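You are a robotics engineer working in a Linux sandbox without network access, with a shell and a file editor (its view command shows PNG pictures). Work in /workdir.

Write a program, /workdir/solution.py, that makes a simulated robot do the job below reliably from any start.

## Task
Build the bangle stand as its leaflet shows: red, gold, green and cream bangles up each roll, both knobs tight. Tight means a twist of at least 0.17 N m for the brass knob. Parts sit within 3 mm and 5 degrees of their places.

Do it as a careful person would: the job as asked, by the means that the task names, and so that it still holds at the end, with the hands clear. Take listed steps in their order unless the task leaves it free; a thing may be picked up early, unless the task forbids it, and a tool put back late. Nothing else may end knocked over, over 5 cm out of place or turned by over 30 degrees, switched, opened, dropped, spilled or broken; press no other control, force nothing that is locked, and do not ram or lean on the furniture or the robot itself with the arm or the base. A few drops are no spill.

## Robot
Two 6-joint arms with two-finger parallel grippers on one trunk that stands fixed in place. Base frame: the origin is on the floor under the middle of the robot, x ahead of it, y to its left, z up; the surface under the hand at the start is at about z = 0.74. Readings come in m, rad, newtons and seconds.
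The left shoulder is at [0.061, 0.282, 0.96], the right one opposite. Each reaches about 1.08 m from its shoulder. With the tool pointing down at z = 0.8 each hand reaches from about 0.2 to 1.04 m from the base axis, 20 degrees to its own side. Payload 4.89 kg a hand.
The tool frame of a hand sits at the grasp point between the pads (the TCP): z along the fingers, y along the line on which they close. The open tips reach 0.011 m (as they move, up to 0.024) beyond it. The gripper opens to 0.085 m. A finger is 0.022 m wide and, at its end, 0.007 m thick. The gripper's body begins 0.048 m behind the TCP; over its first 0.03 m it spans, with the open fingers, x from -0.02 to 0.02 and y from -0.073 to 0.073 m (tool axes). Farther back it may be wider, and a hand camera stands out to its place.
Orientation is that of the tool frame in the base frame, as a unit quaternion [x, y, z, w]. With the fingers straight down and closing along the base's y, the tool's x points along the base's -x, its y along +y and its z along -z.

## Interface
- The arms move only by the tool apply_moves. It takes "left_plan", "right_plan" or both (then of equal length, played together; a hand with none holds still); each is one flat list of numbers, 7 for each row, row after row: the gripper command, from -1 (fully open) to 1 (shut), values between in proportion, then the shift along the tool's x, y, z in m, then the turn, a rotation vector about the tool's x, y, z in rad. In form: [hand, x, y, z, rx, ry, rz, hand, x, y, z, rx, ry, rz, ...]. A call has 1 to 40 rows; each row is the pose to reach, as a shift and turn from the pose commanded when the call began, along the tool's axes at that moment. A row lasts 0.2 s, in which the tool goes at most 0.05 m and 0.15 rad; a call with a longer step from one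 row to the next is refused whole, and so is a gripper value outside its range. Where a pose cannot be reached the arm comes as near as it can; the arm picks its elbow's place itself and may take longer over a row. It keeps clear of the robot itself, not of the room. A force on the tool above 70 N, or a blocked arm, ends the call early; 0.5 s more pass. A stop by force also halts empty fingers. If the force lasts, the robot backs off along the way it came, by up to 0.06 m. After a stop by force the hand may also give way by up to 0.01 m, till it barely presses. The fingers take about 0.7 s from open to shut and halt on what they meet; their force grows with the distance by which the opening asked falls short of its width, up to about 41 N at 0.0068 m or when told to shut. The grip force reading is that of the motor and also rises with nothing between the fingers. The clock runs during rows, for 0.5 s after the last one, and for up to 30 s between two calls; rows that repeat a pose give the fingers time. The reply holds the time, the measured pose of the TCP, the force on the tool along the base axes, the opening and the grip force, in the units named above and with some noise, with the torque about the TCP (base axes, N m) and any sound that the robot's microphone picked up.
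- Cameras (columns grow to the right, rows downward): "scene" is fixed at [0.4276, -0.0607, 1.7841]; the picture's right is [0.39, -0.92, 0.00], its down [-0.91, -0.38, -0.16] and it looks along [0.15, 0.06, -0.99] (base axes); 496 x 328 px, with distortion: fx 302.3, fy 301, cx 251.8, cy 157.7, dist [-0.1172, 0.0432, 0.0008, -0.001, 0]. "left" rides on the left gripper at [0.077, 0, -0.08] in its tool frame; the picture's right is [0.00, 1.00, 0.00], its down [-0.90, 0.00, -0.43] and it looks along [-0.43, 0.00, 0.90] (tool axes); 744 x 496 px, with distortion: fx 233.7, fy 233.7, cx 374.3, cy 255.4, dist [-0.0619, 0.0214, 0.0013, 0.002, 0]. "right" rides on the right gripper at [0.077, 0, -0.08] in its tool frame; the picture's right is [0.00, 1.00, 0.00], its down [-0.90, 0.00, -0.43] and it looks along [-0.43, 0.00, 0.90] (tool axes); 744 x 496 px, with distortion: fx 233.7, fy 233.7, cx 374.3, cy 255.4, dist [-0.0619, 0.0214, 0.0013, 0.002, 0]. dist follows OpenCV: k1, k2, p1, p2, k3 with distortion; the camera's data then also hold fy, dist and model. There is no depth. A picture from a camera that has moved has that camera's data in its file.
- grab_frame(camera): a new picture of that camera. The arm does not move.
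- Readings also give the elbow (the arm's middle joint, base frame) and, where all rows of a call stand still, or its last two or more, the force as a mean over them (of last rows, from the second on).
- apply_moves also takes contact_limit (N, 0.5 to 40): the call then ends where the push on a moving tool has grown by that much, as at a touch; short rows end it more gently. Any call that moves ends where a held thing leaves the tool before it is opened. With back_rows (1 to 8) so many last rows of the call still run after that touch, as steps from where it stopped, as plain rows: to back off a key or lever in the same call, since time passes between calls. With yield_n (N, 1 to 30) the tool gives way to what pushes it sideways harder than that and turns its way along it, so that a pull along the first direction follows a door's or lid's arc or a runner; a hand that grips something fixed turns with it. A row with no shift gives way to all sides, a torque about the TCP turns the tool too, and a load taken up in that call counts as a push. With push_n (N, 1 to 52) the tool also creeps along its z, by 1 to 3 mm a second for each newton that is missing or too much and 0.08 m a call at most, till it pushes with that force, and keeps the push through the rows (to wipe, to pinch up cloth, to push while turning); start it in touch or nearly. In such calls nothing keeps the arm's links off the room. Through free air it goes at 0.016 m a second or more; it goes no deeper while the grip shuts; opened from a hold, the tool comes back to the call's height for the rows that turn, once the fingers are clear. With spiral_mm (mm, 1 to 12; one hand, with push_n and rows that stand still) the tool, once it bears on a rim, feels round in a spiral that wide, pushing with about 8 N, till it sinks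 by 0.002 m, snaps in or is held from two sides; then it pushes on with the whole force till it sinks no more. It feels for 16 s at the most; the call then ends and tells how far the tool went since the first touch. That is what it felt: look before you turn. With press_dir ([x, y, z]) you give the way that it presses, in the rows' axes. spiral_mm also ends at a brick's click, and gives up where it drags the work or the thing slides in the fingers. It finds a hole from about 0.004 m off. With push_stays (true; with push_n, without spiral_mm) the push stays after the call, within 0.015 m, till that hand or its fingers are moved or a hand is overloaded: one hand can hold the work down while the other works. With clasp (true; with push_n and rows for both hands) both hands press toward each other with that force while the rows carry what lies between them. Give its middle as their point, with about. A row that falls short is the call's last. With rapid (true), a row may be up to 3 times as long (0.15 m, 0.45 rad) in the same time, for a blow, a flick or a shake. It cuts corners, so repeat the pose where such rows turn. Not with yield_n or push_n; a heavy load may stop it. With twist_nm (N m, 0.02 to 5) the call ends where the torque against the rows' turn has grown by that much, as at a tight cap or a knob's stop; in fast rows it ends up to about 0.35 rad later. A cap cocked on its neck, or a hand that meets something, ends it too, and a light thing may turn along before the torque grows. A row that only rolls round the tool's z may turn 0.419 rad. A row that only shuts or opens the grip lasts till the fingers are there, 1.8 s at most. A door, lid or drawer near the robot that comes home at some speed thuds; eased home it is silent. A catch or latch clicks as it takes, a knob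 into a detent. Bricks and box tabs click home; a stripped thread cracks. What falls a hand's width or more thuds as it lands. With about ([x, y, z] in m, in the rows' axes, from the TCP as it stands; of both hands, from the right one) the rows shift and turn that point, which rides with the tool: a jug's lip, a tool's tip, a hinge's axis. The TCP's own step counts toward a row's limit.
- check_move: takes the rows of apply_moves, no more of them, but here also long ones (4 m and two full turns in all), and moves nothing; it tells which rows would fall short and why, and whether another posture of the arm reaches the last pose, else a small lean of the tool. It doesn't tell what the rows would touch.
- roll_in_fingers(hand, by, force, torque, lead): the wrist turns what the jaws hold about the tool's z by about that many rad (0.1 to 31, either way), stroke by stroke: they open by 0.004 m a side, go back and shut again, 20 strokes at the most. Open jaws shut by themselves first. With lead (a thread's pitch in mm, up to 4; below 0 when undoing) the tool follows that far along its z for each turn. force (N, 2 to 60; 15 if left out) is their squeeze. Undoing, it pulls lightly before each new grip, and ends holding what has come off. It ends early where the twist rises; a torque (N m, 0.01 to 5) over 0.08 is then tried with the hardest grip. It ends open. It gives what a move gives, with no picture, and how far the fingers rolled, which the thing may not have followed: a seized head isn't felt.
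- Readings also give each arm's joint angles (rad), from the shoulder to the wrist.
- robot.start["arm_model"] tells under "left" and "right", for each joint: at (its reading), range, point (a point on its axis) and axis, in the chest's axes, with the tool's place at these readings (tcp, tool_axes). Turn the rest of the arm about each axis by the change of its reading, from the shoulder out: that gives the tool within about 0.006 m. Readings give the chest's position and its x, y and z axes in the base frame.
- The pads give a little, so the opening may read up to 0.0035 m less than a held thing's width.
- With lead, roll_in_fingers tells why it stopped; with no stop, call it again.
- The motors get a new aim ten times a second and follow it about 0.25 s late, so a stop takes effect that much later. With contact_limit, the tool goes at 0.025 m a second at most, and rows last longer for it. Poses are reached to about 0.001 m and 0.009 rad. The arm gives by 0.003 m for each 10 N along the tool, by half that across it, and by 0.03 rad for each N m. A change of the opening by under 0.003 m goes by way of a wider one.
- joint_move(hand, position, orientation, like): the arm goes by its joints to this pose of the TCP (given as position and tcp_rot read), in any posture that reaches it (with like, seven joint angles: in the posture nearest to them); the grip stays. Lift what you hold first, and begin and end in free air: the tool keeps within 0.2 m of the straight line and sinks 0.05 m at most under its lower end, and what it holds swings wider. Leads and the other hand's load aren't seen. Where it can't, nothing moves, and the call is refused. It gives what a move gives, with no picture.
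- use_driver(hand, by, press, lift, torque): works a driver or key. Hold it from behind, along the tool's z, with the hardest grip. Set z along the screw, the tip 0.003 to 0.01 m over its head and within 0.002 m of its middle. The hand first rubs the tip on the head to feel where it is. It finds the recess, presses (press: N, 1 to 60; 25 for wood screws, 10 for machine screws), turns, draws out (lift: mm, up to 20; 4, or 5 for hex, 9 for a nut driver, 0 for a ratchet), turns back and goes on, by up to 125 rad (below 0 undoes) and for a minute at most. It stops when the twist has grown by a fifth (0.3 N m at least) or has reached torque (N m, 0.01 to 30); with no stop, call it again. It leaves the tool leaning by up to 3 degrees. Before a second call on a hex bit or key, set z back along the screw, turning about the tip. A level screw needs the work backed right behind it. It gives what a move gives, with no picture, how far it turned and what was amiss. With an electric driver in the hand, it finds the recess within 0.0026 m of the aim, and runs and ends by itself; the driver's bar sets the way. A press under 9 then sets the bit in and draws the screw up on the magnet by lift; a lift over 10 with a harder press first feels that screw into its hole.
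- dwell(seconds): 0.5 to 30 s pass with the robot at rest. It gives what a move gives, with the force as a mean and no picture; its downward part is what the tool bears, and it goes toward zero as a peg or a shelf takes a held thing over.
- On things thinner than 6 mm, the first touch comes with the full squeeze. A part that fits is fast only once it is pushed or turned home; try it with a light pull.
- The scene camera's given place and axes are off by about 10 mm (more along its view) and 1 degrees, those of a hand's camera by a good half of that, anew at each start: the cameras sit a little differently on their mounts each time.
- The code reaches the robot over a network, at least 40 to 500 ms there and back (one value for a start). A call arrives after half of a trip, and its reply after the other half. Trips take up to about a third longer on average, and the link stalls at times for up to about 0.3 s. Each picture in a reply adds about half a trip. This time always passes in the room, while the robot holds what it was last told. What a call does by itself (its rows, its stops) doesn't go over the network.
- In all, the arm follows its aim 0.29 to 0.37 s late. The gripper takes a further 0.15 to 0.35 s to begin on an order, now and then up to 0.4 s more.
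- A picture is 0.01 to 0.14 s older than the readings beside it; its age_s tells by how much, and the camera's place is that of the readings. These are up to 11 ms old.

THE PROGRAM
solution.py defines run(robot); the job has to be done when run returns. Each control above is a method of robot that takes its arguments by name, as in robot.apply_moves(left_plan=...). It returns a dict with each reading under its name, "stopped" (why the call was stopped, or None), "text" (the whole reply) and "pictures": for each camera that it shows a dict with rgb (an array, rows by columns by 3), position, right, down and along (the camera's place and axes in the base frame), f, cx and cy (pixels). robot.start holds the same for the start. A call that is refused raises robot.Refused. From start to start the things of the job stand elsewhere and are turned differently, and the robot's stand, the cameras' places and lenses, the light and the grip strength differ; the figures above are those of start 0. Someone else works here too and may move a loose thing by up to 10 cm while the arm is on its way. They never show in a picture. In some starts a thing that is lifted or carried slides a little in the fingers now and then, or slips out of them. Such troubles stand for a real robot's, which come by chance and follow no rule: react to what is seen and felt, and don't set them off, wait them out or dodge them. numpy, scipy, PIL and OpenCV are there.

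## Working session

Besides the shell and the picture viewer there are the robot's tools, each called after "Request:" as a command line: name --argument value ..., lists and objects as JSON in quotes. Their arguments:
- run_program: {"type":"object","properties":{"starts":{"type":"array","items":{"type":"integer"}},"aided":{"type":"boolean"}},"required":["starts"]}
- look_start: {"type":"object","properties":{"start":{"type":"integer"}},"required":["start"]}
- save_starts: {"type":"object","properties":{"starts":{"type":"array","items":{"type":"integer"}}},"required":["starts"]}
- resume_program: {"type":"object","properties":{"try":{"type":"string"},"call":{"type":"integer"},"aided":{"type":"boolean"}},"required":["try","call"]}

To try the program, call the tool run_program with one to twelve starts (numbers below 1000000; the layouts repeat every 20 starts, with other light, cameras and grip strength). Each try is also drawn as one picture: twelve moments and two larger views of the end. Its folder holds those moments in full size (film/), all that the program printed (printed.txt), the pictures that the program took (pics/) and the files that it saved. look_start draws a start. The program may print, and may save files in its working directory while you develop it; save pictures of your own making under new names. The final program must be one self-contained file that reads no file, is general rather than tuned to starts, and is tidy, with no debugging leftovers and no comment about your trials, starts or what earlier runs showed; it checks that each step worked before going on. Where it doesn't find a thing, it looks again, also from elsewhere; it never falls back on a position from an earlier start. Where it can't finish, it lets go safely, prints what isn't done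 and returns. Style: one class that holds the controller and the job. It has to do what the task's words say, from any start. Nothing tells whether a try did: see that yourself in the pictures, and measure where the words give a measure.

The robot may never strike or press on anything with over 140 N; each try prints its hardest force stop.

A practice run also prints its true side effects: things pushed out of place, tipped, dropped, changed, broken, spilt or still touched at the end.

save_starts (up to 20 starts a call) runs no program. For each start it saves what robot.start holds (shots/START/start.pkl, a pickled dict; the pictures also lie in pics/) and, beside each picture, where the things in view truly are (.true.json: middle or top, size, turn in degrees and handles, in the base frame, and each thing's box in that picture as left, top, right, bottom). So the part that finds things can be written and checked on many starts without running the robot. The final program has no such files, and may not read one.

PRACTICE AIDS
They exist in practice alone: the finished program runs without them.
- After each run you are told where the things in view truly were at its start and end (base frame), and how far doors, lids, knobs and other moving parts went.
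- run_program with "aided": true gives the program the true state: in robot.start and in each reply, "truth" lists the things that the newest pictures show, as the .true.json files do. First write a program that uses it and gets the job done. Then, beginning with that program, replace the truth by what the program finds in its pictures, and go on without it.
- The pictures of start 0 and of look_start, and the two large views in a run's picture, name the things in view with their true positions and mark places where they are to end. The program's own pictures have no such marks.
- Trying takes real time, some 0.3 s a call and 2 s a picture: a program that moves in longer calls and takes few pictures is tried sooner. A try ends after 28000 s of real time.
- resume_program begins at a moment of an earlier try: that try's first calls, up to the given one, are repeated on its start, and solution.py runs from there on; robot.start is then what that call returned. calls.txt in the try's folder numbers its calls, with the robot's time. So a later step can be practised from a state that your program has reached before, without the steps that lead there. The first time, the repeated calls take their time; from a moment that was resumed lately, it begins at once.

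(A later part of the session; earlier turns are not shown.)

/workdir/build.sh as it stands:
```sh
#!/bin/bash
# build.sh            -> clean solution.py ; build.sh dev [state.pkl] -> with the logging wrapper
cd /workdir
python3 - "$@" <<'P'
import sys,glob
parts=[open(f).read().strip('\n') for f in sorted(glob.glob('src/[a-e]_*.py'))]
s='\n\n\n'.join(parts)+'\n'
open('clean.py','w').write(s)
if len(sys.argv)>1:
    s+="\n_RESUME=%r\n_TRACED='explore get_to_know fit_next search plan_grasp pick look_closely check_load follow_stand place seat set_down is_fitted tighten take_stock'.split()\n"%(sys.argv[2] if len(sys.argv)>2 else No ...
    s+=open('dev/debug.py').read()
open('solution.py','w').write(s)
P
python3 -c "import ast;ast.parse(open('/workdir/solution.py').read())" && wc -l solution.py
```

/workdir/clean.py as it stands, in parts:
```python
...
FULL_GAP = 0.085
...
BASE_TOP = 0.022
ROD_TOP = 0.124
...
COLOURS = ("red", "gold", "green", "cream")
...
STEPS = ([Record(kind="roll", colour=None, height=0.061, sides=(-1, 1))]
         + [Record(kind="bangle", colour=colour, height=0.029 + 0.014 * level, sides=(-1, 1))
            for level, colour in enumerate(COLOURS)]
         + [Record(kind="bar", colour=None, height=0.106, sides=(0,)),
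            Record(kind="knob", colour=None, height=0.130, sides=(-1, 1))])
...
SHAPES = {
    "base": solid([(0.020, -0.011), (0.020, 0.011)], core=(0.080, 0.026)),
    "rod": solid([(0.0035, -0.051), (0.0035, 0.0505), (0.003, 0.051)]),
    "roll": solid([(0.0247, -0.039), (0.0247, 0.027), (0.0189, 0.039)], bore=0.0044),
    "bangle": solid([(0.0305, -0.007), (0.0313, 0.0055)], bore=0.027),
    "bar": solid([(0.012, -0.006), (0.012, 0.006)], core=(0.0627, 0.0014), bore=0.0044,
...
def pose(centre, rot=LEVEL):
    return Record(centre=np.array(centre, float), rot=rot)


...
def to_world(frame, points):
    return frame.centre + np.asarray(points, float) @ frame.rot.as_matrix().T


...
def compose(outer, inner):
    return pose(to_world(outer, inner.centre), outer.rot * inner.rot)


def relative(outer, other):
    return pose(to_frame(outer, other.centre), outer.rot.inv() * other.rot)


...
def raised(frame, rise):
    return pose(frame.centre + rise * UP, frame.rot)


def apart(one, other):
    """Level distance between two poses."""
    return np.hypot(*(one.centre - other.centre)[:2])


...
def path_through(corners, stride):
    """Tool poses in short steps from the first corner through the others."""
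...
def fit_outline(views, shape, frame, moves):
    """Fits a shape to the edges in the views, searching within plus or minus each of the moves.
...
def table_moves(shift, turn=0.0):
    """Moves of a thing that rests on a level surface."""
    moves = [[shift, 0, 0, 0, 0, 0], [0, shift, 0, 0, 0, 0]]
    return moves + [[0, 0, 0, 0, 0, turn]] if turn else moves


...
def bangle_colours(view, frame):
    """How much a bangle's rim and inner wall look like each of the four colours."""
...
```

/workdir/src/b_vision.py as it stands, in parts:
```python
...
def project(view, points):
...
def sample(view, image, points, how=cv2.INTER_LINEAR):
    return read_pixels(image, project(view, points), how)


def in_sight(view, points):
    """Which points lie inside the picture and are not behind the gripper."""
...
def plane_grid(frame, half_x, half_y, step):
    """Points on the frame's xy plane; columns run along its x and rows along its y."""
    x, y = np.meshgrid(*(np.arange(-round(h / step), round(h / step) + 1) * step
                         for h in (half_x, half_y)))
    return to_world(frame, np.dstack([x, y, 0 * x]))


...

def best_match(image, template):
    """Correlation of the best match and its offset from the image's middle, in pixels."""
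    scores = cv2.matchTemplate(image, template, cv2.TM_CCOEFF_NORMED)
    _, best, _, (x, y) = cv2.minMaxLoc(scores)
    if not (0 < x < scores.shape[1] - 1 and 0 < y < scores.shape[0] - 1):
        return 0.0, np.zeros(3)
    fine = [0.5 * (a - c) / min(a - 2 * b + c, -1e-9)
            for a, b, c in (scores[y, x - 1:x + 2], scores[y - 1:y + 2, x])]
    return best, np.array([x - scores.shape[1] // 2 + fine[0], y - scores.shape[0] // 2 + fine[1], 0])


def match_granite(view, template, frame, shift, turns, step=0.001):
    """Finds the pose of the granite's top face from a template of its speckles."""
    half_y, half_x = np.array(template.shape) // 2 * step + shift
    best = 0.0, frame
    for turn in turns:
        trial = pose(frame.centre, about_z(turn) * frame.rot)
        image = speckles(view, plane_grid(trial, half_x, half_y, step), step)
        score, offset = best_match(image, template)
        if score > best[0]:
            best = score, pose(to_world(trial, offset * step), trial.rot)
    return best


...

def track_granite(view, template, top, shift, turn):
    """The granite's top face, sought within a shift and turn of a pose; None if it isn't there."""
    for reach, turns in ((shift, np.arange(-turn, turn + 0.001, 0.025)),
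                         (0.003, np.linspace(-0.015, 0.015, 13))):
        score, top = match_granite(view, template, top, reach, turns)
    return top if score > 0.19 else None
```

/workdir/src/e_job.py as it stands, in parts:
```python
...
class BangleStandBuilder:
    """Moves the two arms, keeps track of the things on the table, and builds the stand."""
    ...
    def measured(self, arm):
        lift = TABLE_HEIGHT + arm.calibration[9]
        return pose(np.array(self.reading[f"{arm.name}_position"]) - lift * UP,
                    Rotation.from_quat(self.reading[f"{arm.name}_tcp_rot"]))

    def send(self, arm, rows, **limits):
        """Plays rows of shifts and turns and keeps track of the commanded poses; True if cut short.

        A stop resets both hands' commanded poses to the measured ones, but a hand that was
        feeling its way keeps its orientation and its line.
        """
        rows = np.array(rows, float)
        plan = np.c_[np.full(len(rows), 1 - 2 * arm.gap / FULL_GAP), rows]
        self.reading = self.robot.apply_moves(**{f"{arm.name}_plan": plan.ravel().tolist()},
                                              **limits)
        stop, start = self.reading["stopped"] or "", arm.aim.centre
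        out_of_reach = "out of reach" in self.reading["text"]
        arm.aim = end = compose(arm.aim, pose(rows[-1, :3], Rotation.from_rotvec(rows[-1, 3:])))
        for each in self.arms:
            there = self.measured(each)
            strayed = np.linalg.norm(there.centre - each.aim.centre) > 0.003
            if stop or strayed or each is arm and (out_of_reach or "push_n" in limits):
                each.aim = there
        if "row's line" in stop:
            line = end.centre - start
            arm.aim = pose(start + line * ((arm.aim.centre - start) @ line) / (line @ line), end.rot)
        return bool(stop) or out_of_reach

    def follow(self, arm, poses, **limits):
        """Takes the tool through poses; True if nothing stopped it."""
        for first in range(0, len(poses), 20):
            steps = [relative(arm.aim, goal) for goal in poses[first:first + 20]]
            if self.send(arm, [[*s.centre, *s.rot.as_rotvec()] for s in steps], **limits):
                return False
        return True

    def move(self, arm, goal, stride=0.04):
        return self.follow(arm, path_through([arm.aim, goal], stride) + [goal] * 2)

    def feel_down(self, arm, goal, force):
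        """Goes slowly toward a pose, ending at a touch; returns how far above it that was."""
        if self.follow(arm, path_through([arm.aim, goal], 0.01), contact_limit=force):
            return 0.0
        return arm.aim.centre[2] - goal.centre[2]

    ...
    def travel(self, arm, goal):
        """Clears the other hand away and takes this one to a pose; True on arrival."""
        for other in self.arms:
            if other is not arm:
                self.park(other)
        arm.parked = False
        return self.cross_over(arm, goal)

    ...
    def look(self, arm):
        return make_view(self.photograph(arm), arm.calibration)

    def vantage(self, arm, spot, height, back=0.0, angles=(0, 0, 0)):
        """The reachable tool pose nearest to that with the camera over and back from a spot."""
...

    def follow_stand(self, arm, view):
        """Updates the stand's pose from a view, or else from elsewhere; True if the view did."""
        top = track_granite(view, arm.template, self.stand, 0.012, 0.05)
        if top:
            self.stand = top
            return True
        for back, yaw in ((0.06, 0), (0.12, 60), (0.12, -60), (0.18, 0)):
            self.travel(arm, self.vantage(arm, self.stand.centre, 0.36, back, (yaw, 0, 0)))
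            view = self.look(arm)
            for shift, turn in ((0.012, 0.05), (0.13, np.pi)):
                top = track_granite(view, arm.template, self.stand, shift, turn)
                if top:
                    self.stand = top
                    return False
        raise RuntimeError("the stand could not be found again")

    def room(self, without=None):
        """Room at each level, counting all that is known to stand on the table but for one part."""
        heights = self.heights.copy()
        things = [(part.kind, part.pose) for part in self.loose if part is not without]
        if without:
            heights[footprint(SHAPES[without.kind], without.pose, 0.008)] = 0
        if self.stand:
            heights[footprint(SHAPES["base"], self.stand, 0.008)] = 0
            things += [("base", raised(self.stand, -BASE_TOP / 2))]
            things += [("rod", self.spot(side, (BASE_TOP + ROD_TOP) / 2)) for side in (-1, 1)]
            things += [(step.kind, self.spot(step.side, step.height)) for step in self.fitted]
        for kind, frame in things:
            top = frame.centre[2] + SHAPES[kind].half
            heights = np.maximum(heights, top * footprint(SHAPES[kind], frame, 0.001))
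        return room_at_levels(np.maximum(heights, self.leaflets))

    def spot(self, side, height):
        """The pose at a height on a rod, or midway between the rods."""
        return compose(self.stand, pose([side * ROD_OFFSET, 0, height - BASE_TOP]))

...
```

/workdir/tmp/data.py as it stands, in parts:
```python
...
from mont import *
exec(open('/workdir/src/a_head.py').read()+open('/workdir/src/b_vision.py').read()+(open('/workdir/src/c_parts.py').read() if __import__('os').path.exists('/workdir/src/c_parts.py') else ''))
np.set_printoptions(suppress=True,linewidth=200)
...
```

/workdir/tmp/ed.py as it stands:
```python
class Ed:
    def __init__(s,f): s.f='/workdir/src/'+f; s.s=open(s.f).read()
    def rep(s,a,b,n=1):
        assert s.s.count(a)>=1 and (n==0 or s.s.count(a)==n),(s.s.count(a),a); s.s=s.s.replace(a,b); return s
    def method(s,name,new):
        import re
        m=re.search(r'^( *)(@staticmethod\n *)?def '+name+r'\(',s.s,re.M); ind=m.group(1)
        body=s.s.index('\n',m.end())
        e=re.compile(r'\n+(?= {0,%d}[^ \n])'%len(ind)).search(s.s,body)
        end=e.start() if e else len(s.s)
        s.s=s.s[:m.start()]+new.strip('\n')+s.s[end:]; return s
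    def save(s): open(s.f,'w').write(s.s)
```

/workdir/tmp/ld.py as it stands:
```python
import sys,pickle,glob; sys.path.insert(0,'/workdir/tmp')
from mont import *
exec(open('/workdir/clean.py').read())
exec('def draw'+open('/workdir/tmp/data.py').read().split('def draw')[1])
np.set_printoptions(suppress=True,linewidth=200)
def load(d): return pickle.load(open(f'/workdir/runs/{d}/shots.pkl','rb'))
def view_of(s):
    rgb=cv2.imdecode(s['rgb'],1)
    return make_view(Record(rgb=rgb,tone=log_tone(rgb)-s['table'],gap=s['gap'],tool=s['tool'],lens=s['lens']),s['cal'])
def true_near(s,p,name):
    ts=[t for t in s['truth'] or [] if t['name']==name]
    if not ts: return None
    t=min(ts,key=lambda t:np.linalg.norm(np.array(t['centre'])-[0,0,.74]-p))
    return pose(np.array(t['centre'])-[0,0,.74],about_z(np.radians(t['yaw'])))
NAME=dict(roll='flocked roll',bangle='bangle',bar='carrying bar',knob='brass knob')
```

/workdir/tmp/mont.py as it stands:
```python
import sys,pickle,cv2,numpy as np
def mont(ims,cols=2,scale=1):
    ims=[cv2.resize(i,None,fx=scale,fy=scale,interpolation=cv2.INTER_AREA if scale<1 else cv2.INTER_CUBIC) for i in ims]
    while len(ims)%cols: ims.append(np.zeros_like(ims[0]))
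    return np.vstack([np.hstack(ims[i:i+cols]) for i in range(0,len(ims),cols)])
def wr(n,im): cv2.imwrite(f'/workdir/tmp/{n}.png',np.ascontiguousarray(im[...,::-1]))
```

View /workdir/tmp/a.png

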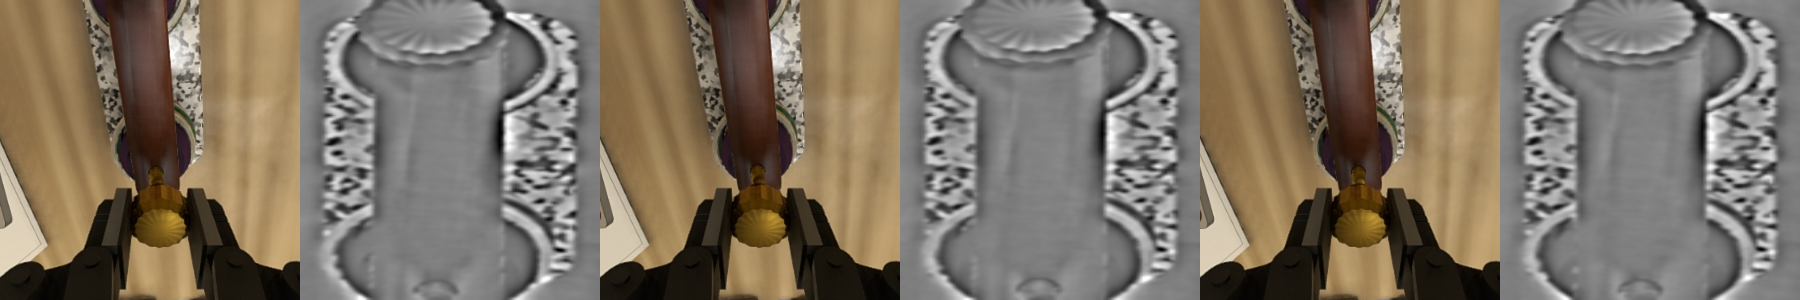

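```bash
cd /workdir/tmp && python3 - <<'P'
from ed import Ed
b=Ed('b_vision.py')
b.method('best_match','''
def best_match(image, template, mask=None):
    """Correlation of the best match and its offset from the image's middle, in pixels."""
    scores = cv2.matchTemplate(image, template, cv2.TM_CCOEFF_NORMED, mask=mask)
    scores[~(np.abs(scores) <= 1)] = 0
    _, best, _, (x, y) = cv2.minMaxLoc(scores)
    if not (0 < x < scores.shape[1] - 1 and 0 < y < scores.shape[0] - 1):
        return 0.0, np.zeros(3)
    fine = [0.5 * (a - c) / min(a - 2 * b + c, -1e-9)
            for a, b, c in (scores[y, x - 1:x + 2], scores[y - 1:y + 2, x])]
    return best, np.array([x - scores.shape[1] // 2 + fine[0], y - scores.shape[0] // 2 + fine[1], 0])
''')
b.rep('def match_granite(view, template, frame, shift, turns, step=0.001):','def match_granite(view, template, frame, shift, turns, mask=None):')
b.rep('''    half_y, half_x = np.array(template.shape) // 2 * step + shift
''','''    step = 0.001
    half_y, half_x = np.array(template.shape) // 2 * step + shift
''').rep('best_match(image, template)\n','best_match(image, template, mask)\n')
b.method('track_granite','''
def bare_granite(view, top, covers):
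    """Which points of the granite's template a view shows past the things that stand on it."""
    free = np.ones(view.rgb.shape[:2], np.uint8)
    for kind, frame in covers:
        corners = to_world(compose(top, frame), np.vstack(SHAPES[kind].rings))
        cv2.fillConvexPoly(free, cv2.convexHull(np.int32(project(view, corners))), 0)
    points = plane_grid(top, 0.096, 0.042, 0.001)
    return cv2.erode(sample(view, free, points) * in_sight(view, points), np.ones((5, 5)))


def track_granite(view, template, top, covers, shift, turn):
    """The granite's top face, sought within a shift and turn of a pose; None if it isn't there."""
    for reach, turns in ((shift, np.arange(-turn, turn + 0.001, 0.025)),
                         (0.003, np.linspace(-0.015, 0.015, 13))):
        mask = bare_granite(view, top, covers)
        if mask.mean() < 0.04:
            return None
        score, top = match_granite(view, template, top, reach, turns, mask)
    return top if score > 0.55 else None
''').save()
e=Ed('e_job.py')
e.method('send','''
    def send(self, arm, rows, **limits):
        """Plays rows of shifts and turns; True if they were cut short.

        The next move sets out from the measured position.  Orientations are followed through the
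        commands, except that a stop resets them to the measured ones, unless it is the hand's touch.
        """
        rows = np.array(rows, float)
        plan = np.c_[np.full(len(rows), 1 - 2 * arm.gap / FULL_GAP), rows]
        self.reading = self.robot.apply_moves(**{f"{arm.name}_plan": plan.ravel().tolist()},
                                              **limits)
        stop = self.reading["stopped"] or ""
        out_of_reach = "out of reach" in self.reading["text"]
        rot = arm.aim.rot * Rotation.from_rotvec(rows[-1, 3:])
        for each in self.arms if stop else [arm]:
            each.aim = self.measured(each)
        if "row's line" in stop or not (stop or out_of_reach):
            arm.aim.rot = rot
        return bool(stop) or out_of_reach
''')
e.rep('''    def feel_down(self''','''    def settle(self, arm, goal):
        """Corrects what the last move has left of the way to a pose."""
        for _ in range(3):
            if apart(arm.aim, goal) > 0.0006:
                self.move(arm, goal)

    def feel_down(self''')
e.rep('''        return self.follow(arm, path_through([arm.aim, goal], stride) + [goal] * 2)''','''        return self.follow(arm, path_through([arm.aim, goal], stride) + [goal] * 2)''')
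e.method('follow_stand','''
    def follow_stand(self, arm, view):
        """Updates the stand's pose from a view, or else from elsewhere; True if the view did."""
        def track(view, shift, turn):
            covers = [(kind, relative(self.stand, frame)) for kind, frame in self.on_stand()]
            if arm.load:
                covers.append((arm.load.kind, relative(self.stand, compose(view.tool, arm.load.hold))))
            top = track_granite(view, arm.template, self.stand, covers, shift, turn)
            self.stand = top or self.stand
            return top is not None

        if track(view, 0.012, 0.05):
            return True
        for back, yaw in ((0.06, 0), (0.12, 60), (0.12, -60), (0.18, 0)):
            self.travel(arm, self.vantage(arm, self.stand.centre, 0.36, back, (yaw, 0, 0)))
            view = self.look(arm)
            if track(view, 0.012, 0.05) or track(view, 0.13, np.pi):
                return False
        raise RuntimeError("the stand could not be found again")

    def on_stand(self):
        """Kinds and poses of the rods and of the parts that are fitted."""
        return ([("rod", self.spot(side, (BASE_TOP + ROD_TOP) / 2)) for side in (-1, 1)]
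                + [(step.kind, self.spot(step.side, step.height)) for step in self.fitted])
''')
e.rep('''            things += [("base", raised(self.stand, -BASE_TOP / 2))]
            things += [("rod", self.spot(side, (BASE_TOP + ROD_TOP) / 2)) for side in (-1, 1)]
            things += [(step.kind, self.spot(step.side, step.height)) for step in self.fitted]
''','''            things += [("base", raised(self.stand, -BASE_TOP / 2))] + self.on_stand()
''')
e.save()
P
cd ..; ./build.sh; cd tmp; cat > t16.py <<'P'
from ld import *
import time
for d in sys.argv[1:]:
    S=load(d); out=[]; false=[]
    states=sorted(glob.glob(f'/workdir/runs/{d}/state_0*.pkl'))
    for i,s in enumerate(S):
        if not s['tag'].startswith(('place','is_fitted','tighten')) or i<40: continue
        b=BangleStandBuilder.__new__(BangleStandBuilder); vars(b).update(pickle.load(open([f for f in states if int(f[-8:-4])<=s['call']][-1],'rb')))
        b.stand=s['stand']; arm=[a for a in b.arms if a.name==s['hand']][0]; v=view_of(s)
        covers=[(k,relative(b.stand,f)) for k,f in b.on_stand()]
        if s['load']: covers.append((s['load'].kind,relative(b.stand,compose(v.tool,s['load'].hold))))
        m=bare_granite(v,b.stand,covers); t0=time.time()
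        sc,top=match_granite(v,arm.template,b.stand,0.012,np.arange(-.05,.051,.0125),m); dt=time.time()-t0
        f,_=match_granite(v,arm.template[::-1].copy(),b.stand,0.012,np.arange(-.05,.051,.025),m)
        out.append('%s%.2f/%.2f/%.2f'%(s['tag'][0],m.mean(),sc,f))
    print(d,*out,'dt %.2f'%dt)
P
python3 t16.py 022_start5 022_start7
```

```text
1284 solution.py
022_start5 p0.38/0.97/0.13 i0.39/0.97/0.13 p0.38/0.96/0.13 i0.38/0.95/0.12 p0.17/0.78/0.20 i0.28/0.82/0.15 p0.28/0.90/0.14 i0.34/0.95/0.13 p0.36/0.94/0.12 i0.35/0.97/0.13 p0.36/0.94/0.13 i0.35/0.92/0.12 p0.13/0.86/0.28 i0.21/0.93/0.22 p0.17/0.85/0.21 i0.20/0.82/0.17 t0.29/0.93/0.15 p0.18/0.86/0.19 p0.18/0.82/0.21 p0.18/0.85/0.19 p0.18/0.85/0.21 p0.18/0.85/0.20 i0.18/0.86/0.18 t0.29/0.93/0.16 dt 0.05
022_start7 p0.36/0.97/0.13 i0.39/0.98/0.13 p0.39/0.97/0.11 i0.38/0.96/0.11 p0.27/0.94/0.16 p0.30/0.96/0.15 p0.27/0.97/0.16 p0.30/0.97/0.16 p0.27/0.98/0.16 p0.30/0.98/0.16 i0.36/0.97/0.15 p0.22/0.90/0.17 i0.29/0.94/0.18 p0.37/0.96/0.12 i0.36/0.97/0.11 p0.33/0.97/0.15 i0.35/0.96/0.16 p0.17/0.85/0.25 i0.23/0.91/0.20 p0.16/0.92/0.17 i0.21/0.83/0.17 t0.28/0.95/0.13 p0.14/0.86/0.20 p0.15/0.88/0.25 p0.14/0.86/0.23 p0.15/0.87/0.24 p0.14/0.85/0.24 p0.15/0.86/0.25 p0.14/0.86/0.23 i0.22/0.80/0.18 t0.28/0.95/0.16 dt 0.05
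```

```bash
cd /workdir && f(){ sed -n "/#$2 /,/#$3 /p" runs/$1/dbg.txt | grep -v "^ *[<>] \(check_load\|follow_stand\|look_closely\)\|granite\|picture\|TRUE" | sed -e 's/stopped in row.*/STOP/; s/ F=.*gap/ gap/; s/^ *//' | cut -c1-130; echo; }; grep -n "> place" runs/022_start7/dbg.txt | cut -c1-80 | tail -5;  f 022_start7 357 378
```

```text
625:  > place left {kind=bangle colour=cream height=0.071 side=1}
682:  > place right {kind=bangle colour=cream height=0.071 side=-1}
739:  > place left {kind=bar colour=None height=0.106 side=0}
796:  > place left {kind=knob colour=None height=0.13 side=1}
914:  > place right {kind=knob colour=None height=0.13 side=-1}
#357 t=799.6 apply r n=2  p=[578.8, -407.1, 30.7] gap=0.0263 24.3  
. fit [P(578.4 -407.5 11.0|0.0 0.0 0.0), 0.9184]
< pick = right
hold [ 0.5 -0.1 19.1] [-0.   0.1 -0.1]
> place right {kind=knob colour=None height=0.13 side=-1}
#359 t=803.1 apply r n=9  p=[578.0, -407.3, 215.6] gap=0.0263 23.7  
#360 t=807.2 apply r n=15  p=[550.5, -162.9, 170.2] gap=0.0263 24.3  
. fit [P(550.4 -163.1 150.0|81.6 -0.8 -0.0), 0.8737]
hold [ 0.5 -0.1 19.1] [-0.   0.1 -0.1]
stand P(561.5 -113.8 22.0|77.8 0.0 0.0)
#362 t=809.7 apply r n=4  p=[551.0, -164.3, 169.8] gap=0.0263 23.7  
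. fit [P(550.7 -164.6 149.4|68.0 -0.1 -0.0), 0.8601]
hold [ 0.5 -0.1 19.1] [-0.   0.1 -0.1]
stand P(561.7 -114.0 22.0|77.7 0.0 0.0)
#364 t=812.2 apply r n=4  p=[550.7, -165.0, 169.3] gap=0.0263 24.1  
. fit [P(550.7 -165.1 148.9|81.7 -0.8 -0.0), 0.8486]
hold [ 0.5 -0.1 19.1] [-0.   0.1 -0.1]
stand P(561.4 -113.8 22.0|77.8 0.0 0.0)
#366 t=814.7 apply r n=4  p=[550.6, -165.0, 169.3] gap=0.0263 23.8  
. fit [P(550.7 -165.1 149.0|68.2 -1.1 0.0), 0.8759]
hold [ 0.5 -0.1 19.1] [-0.   0.1 -0.1]
stand P(561.8 -113.9 22.0|77.7 0.0 0.0)
#368 t=817.3 apply r n=4  p=[550.7, -165.0, 169.7] gap=0.0263 23.9  
. fit [P(550.7 -165.0 149.3|81.5 -0.8 0.0), 0.8446]
hold [ 0.5 -0.1 19.1] [-0.   0.1 -0.1]
stand P(561.4 -113.7 22.0|77.8 0.0 0.0)
#370 t=819.8 apply r n=4  p=[549.7, -164.8, 169.2] gap=0.0263 23.8  
. fit [P(549.8 -165.0 148.9|68.0 -1.2 0.0), 0.8793]
hold [ 0.5 -0.1 19.1] [-0.   0.1 -0.1]
stand P(561.9 -114.0 22.0|77.7 0.0 0.0)
#372 t=822.4 apply r n=4  p=[550.8, -164.9, 170.0] gap=0.0263 24.1  
. fit [P(550.9 -165.5 149.6|81.4 -0.8 0.0), 0.8778]
hold [ 0.5 -0.1 19.1] [-0.   0.1 -0.1]
stand P(561.5 -114.0 22.0|77.8 0.0 0.0)
> seat right P(550.5 -164.4 169.1|81.6 0.1 -0.0) P(550.5 -164.4 149.1|81.6 0.1 -0.0) 0
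#374 t=824.5 apply r n=2  p=[550.8, -164.9, 170.0] gap=0.0263 23.5  
#375 t=826.6 apply r n=3 {'contact_limit': 5} p=[550.8, -164.3, 150.4] gap=0.0263 23.9 STOP
< seat = True
#376 t=828.5 apply r n=2  p=[550.8, -164.3, 150.4] gap=0.039 0.0  
#377 t=830.1 apply r n=3  p=[550.5, -164.4, 171.1] gap=0.039 0.1  
< place = True
> is_fitted right {kind=knob colour=None height=0.13 side=-1}
```

```bash
cd /workdir/tmp && cat > t17.py <<'P'
from ld import *
res={}
for d in sys.argv[1:]:
    S=load(d); end=pickle.load(open(f'/workdir/runs/{d}/state_end.pkl','rb'))
    I=[i for i,s in enumerate(S) if s['tag'].startswith('is_fitted')]
    for i,step in zip(I,end['fitted']):
        s=S[i]; v=view_of(s); b=BangleStandBuilder.__new__(BangleStandBuilder); b.stand=s['stand']
        k=[x.height for x in STEPS].index(step.height)
        for tag,st in (('there',step),('next',STEPS[k+1] if k<6 else None)):
            if st is None: continue
            place=b.spot(step.side if st.kind!='bar' else 0,st.height)
            if tag=='next' and st.kind=='knob': place=b.spot(1,st.height)
            fr,sup=fit_outline([v],SHAPES[st.kind],place,table_moves(0.003))
            col=bangle_colours(v,fr)[COLOURS.index(st.colour)] if st.colour else 0
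            res.setdefault((st.colour or st.kind,tag),[]).append((sup,apart(fr,place)*1e3,col))
for k,r in sorted(res.items()):
    r=np.array(r); print(k,len(r),'sup %.2f..%.2f off %.1f..%.1f col %.2f..%.2f'%tuple(np.c_[r.min(0),r.max(0)].ravel()))
P
python3 t17.py 022_start{3,4,5,6,7,9}
```

```text
('bar', 'next') 12 sup 0.25..0.34 off 0.2..2.3 col 0.00..0.00
('bar', 'there') 6 sup 0.77..0.94 off 0.6..1.4 col 0.00..0.00
('cream', 'next') 12 sup 0.42..0.54 off 0.3..2.5 col 0.00..0.36
('cream', 'there') 12 sup 0.50..0.62 off 0.1..3.7 col 0.00..0.16
('gold', 'next') 12 sup 0.41..0.54 off 0.7..4.3 col 0.00..0.00
('gold', 'there') 12 sup 0.56..0.62 off 0.4..1.9 col 1.00..1.00
('green', 'next') 12 sup 0.38..0.53 off 0.2..2.1 col 0.00..0.00
('green', 'there') 12 sup 0.56..0.66 off 0.3..2.6 col 0.61..1.00
('knob', 'next') 6 sup 0.18..0.26 off 0.9..3.2 col 0.00..0.00
('knob', 'there') 12 sup 0.86..0.99 off 0.1..1.3 col 0.00..0.00
('red', 'next') 12 sup 0.35..0.49 off 0.4..3.2 col 0.75..1.00
('red', 'there') 12 sup 0.59..0.67 off 0.4..1.7 col 1.00..1.00
('roll', 'there') 12 sup 0.86..0.93 off 0.1..1.3 col 0.00..0.00
```

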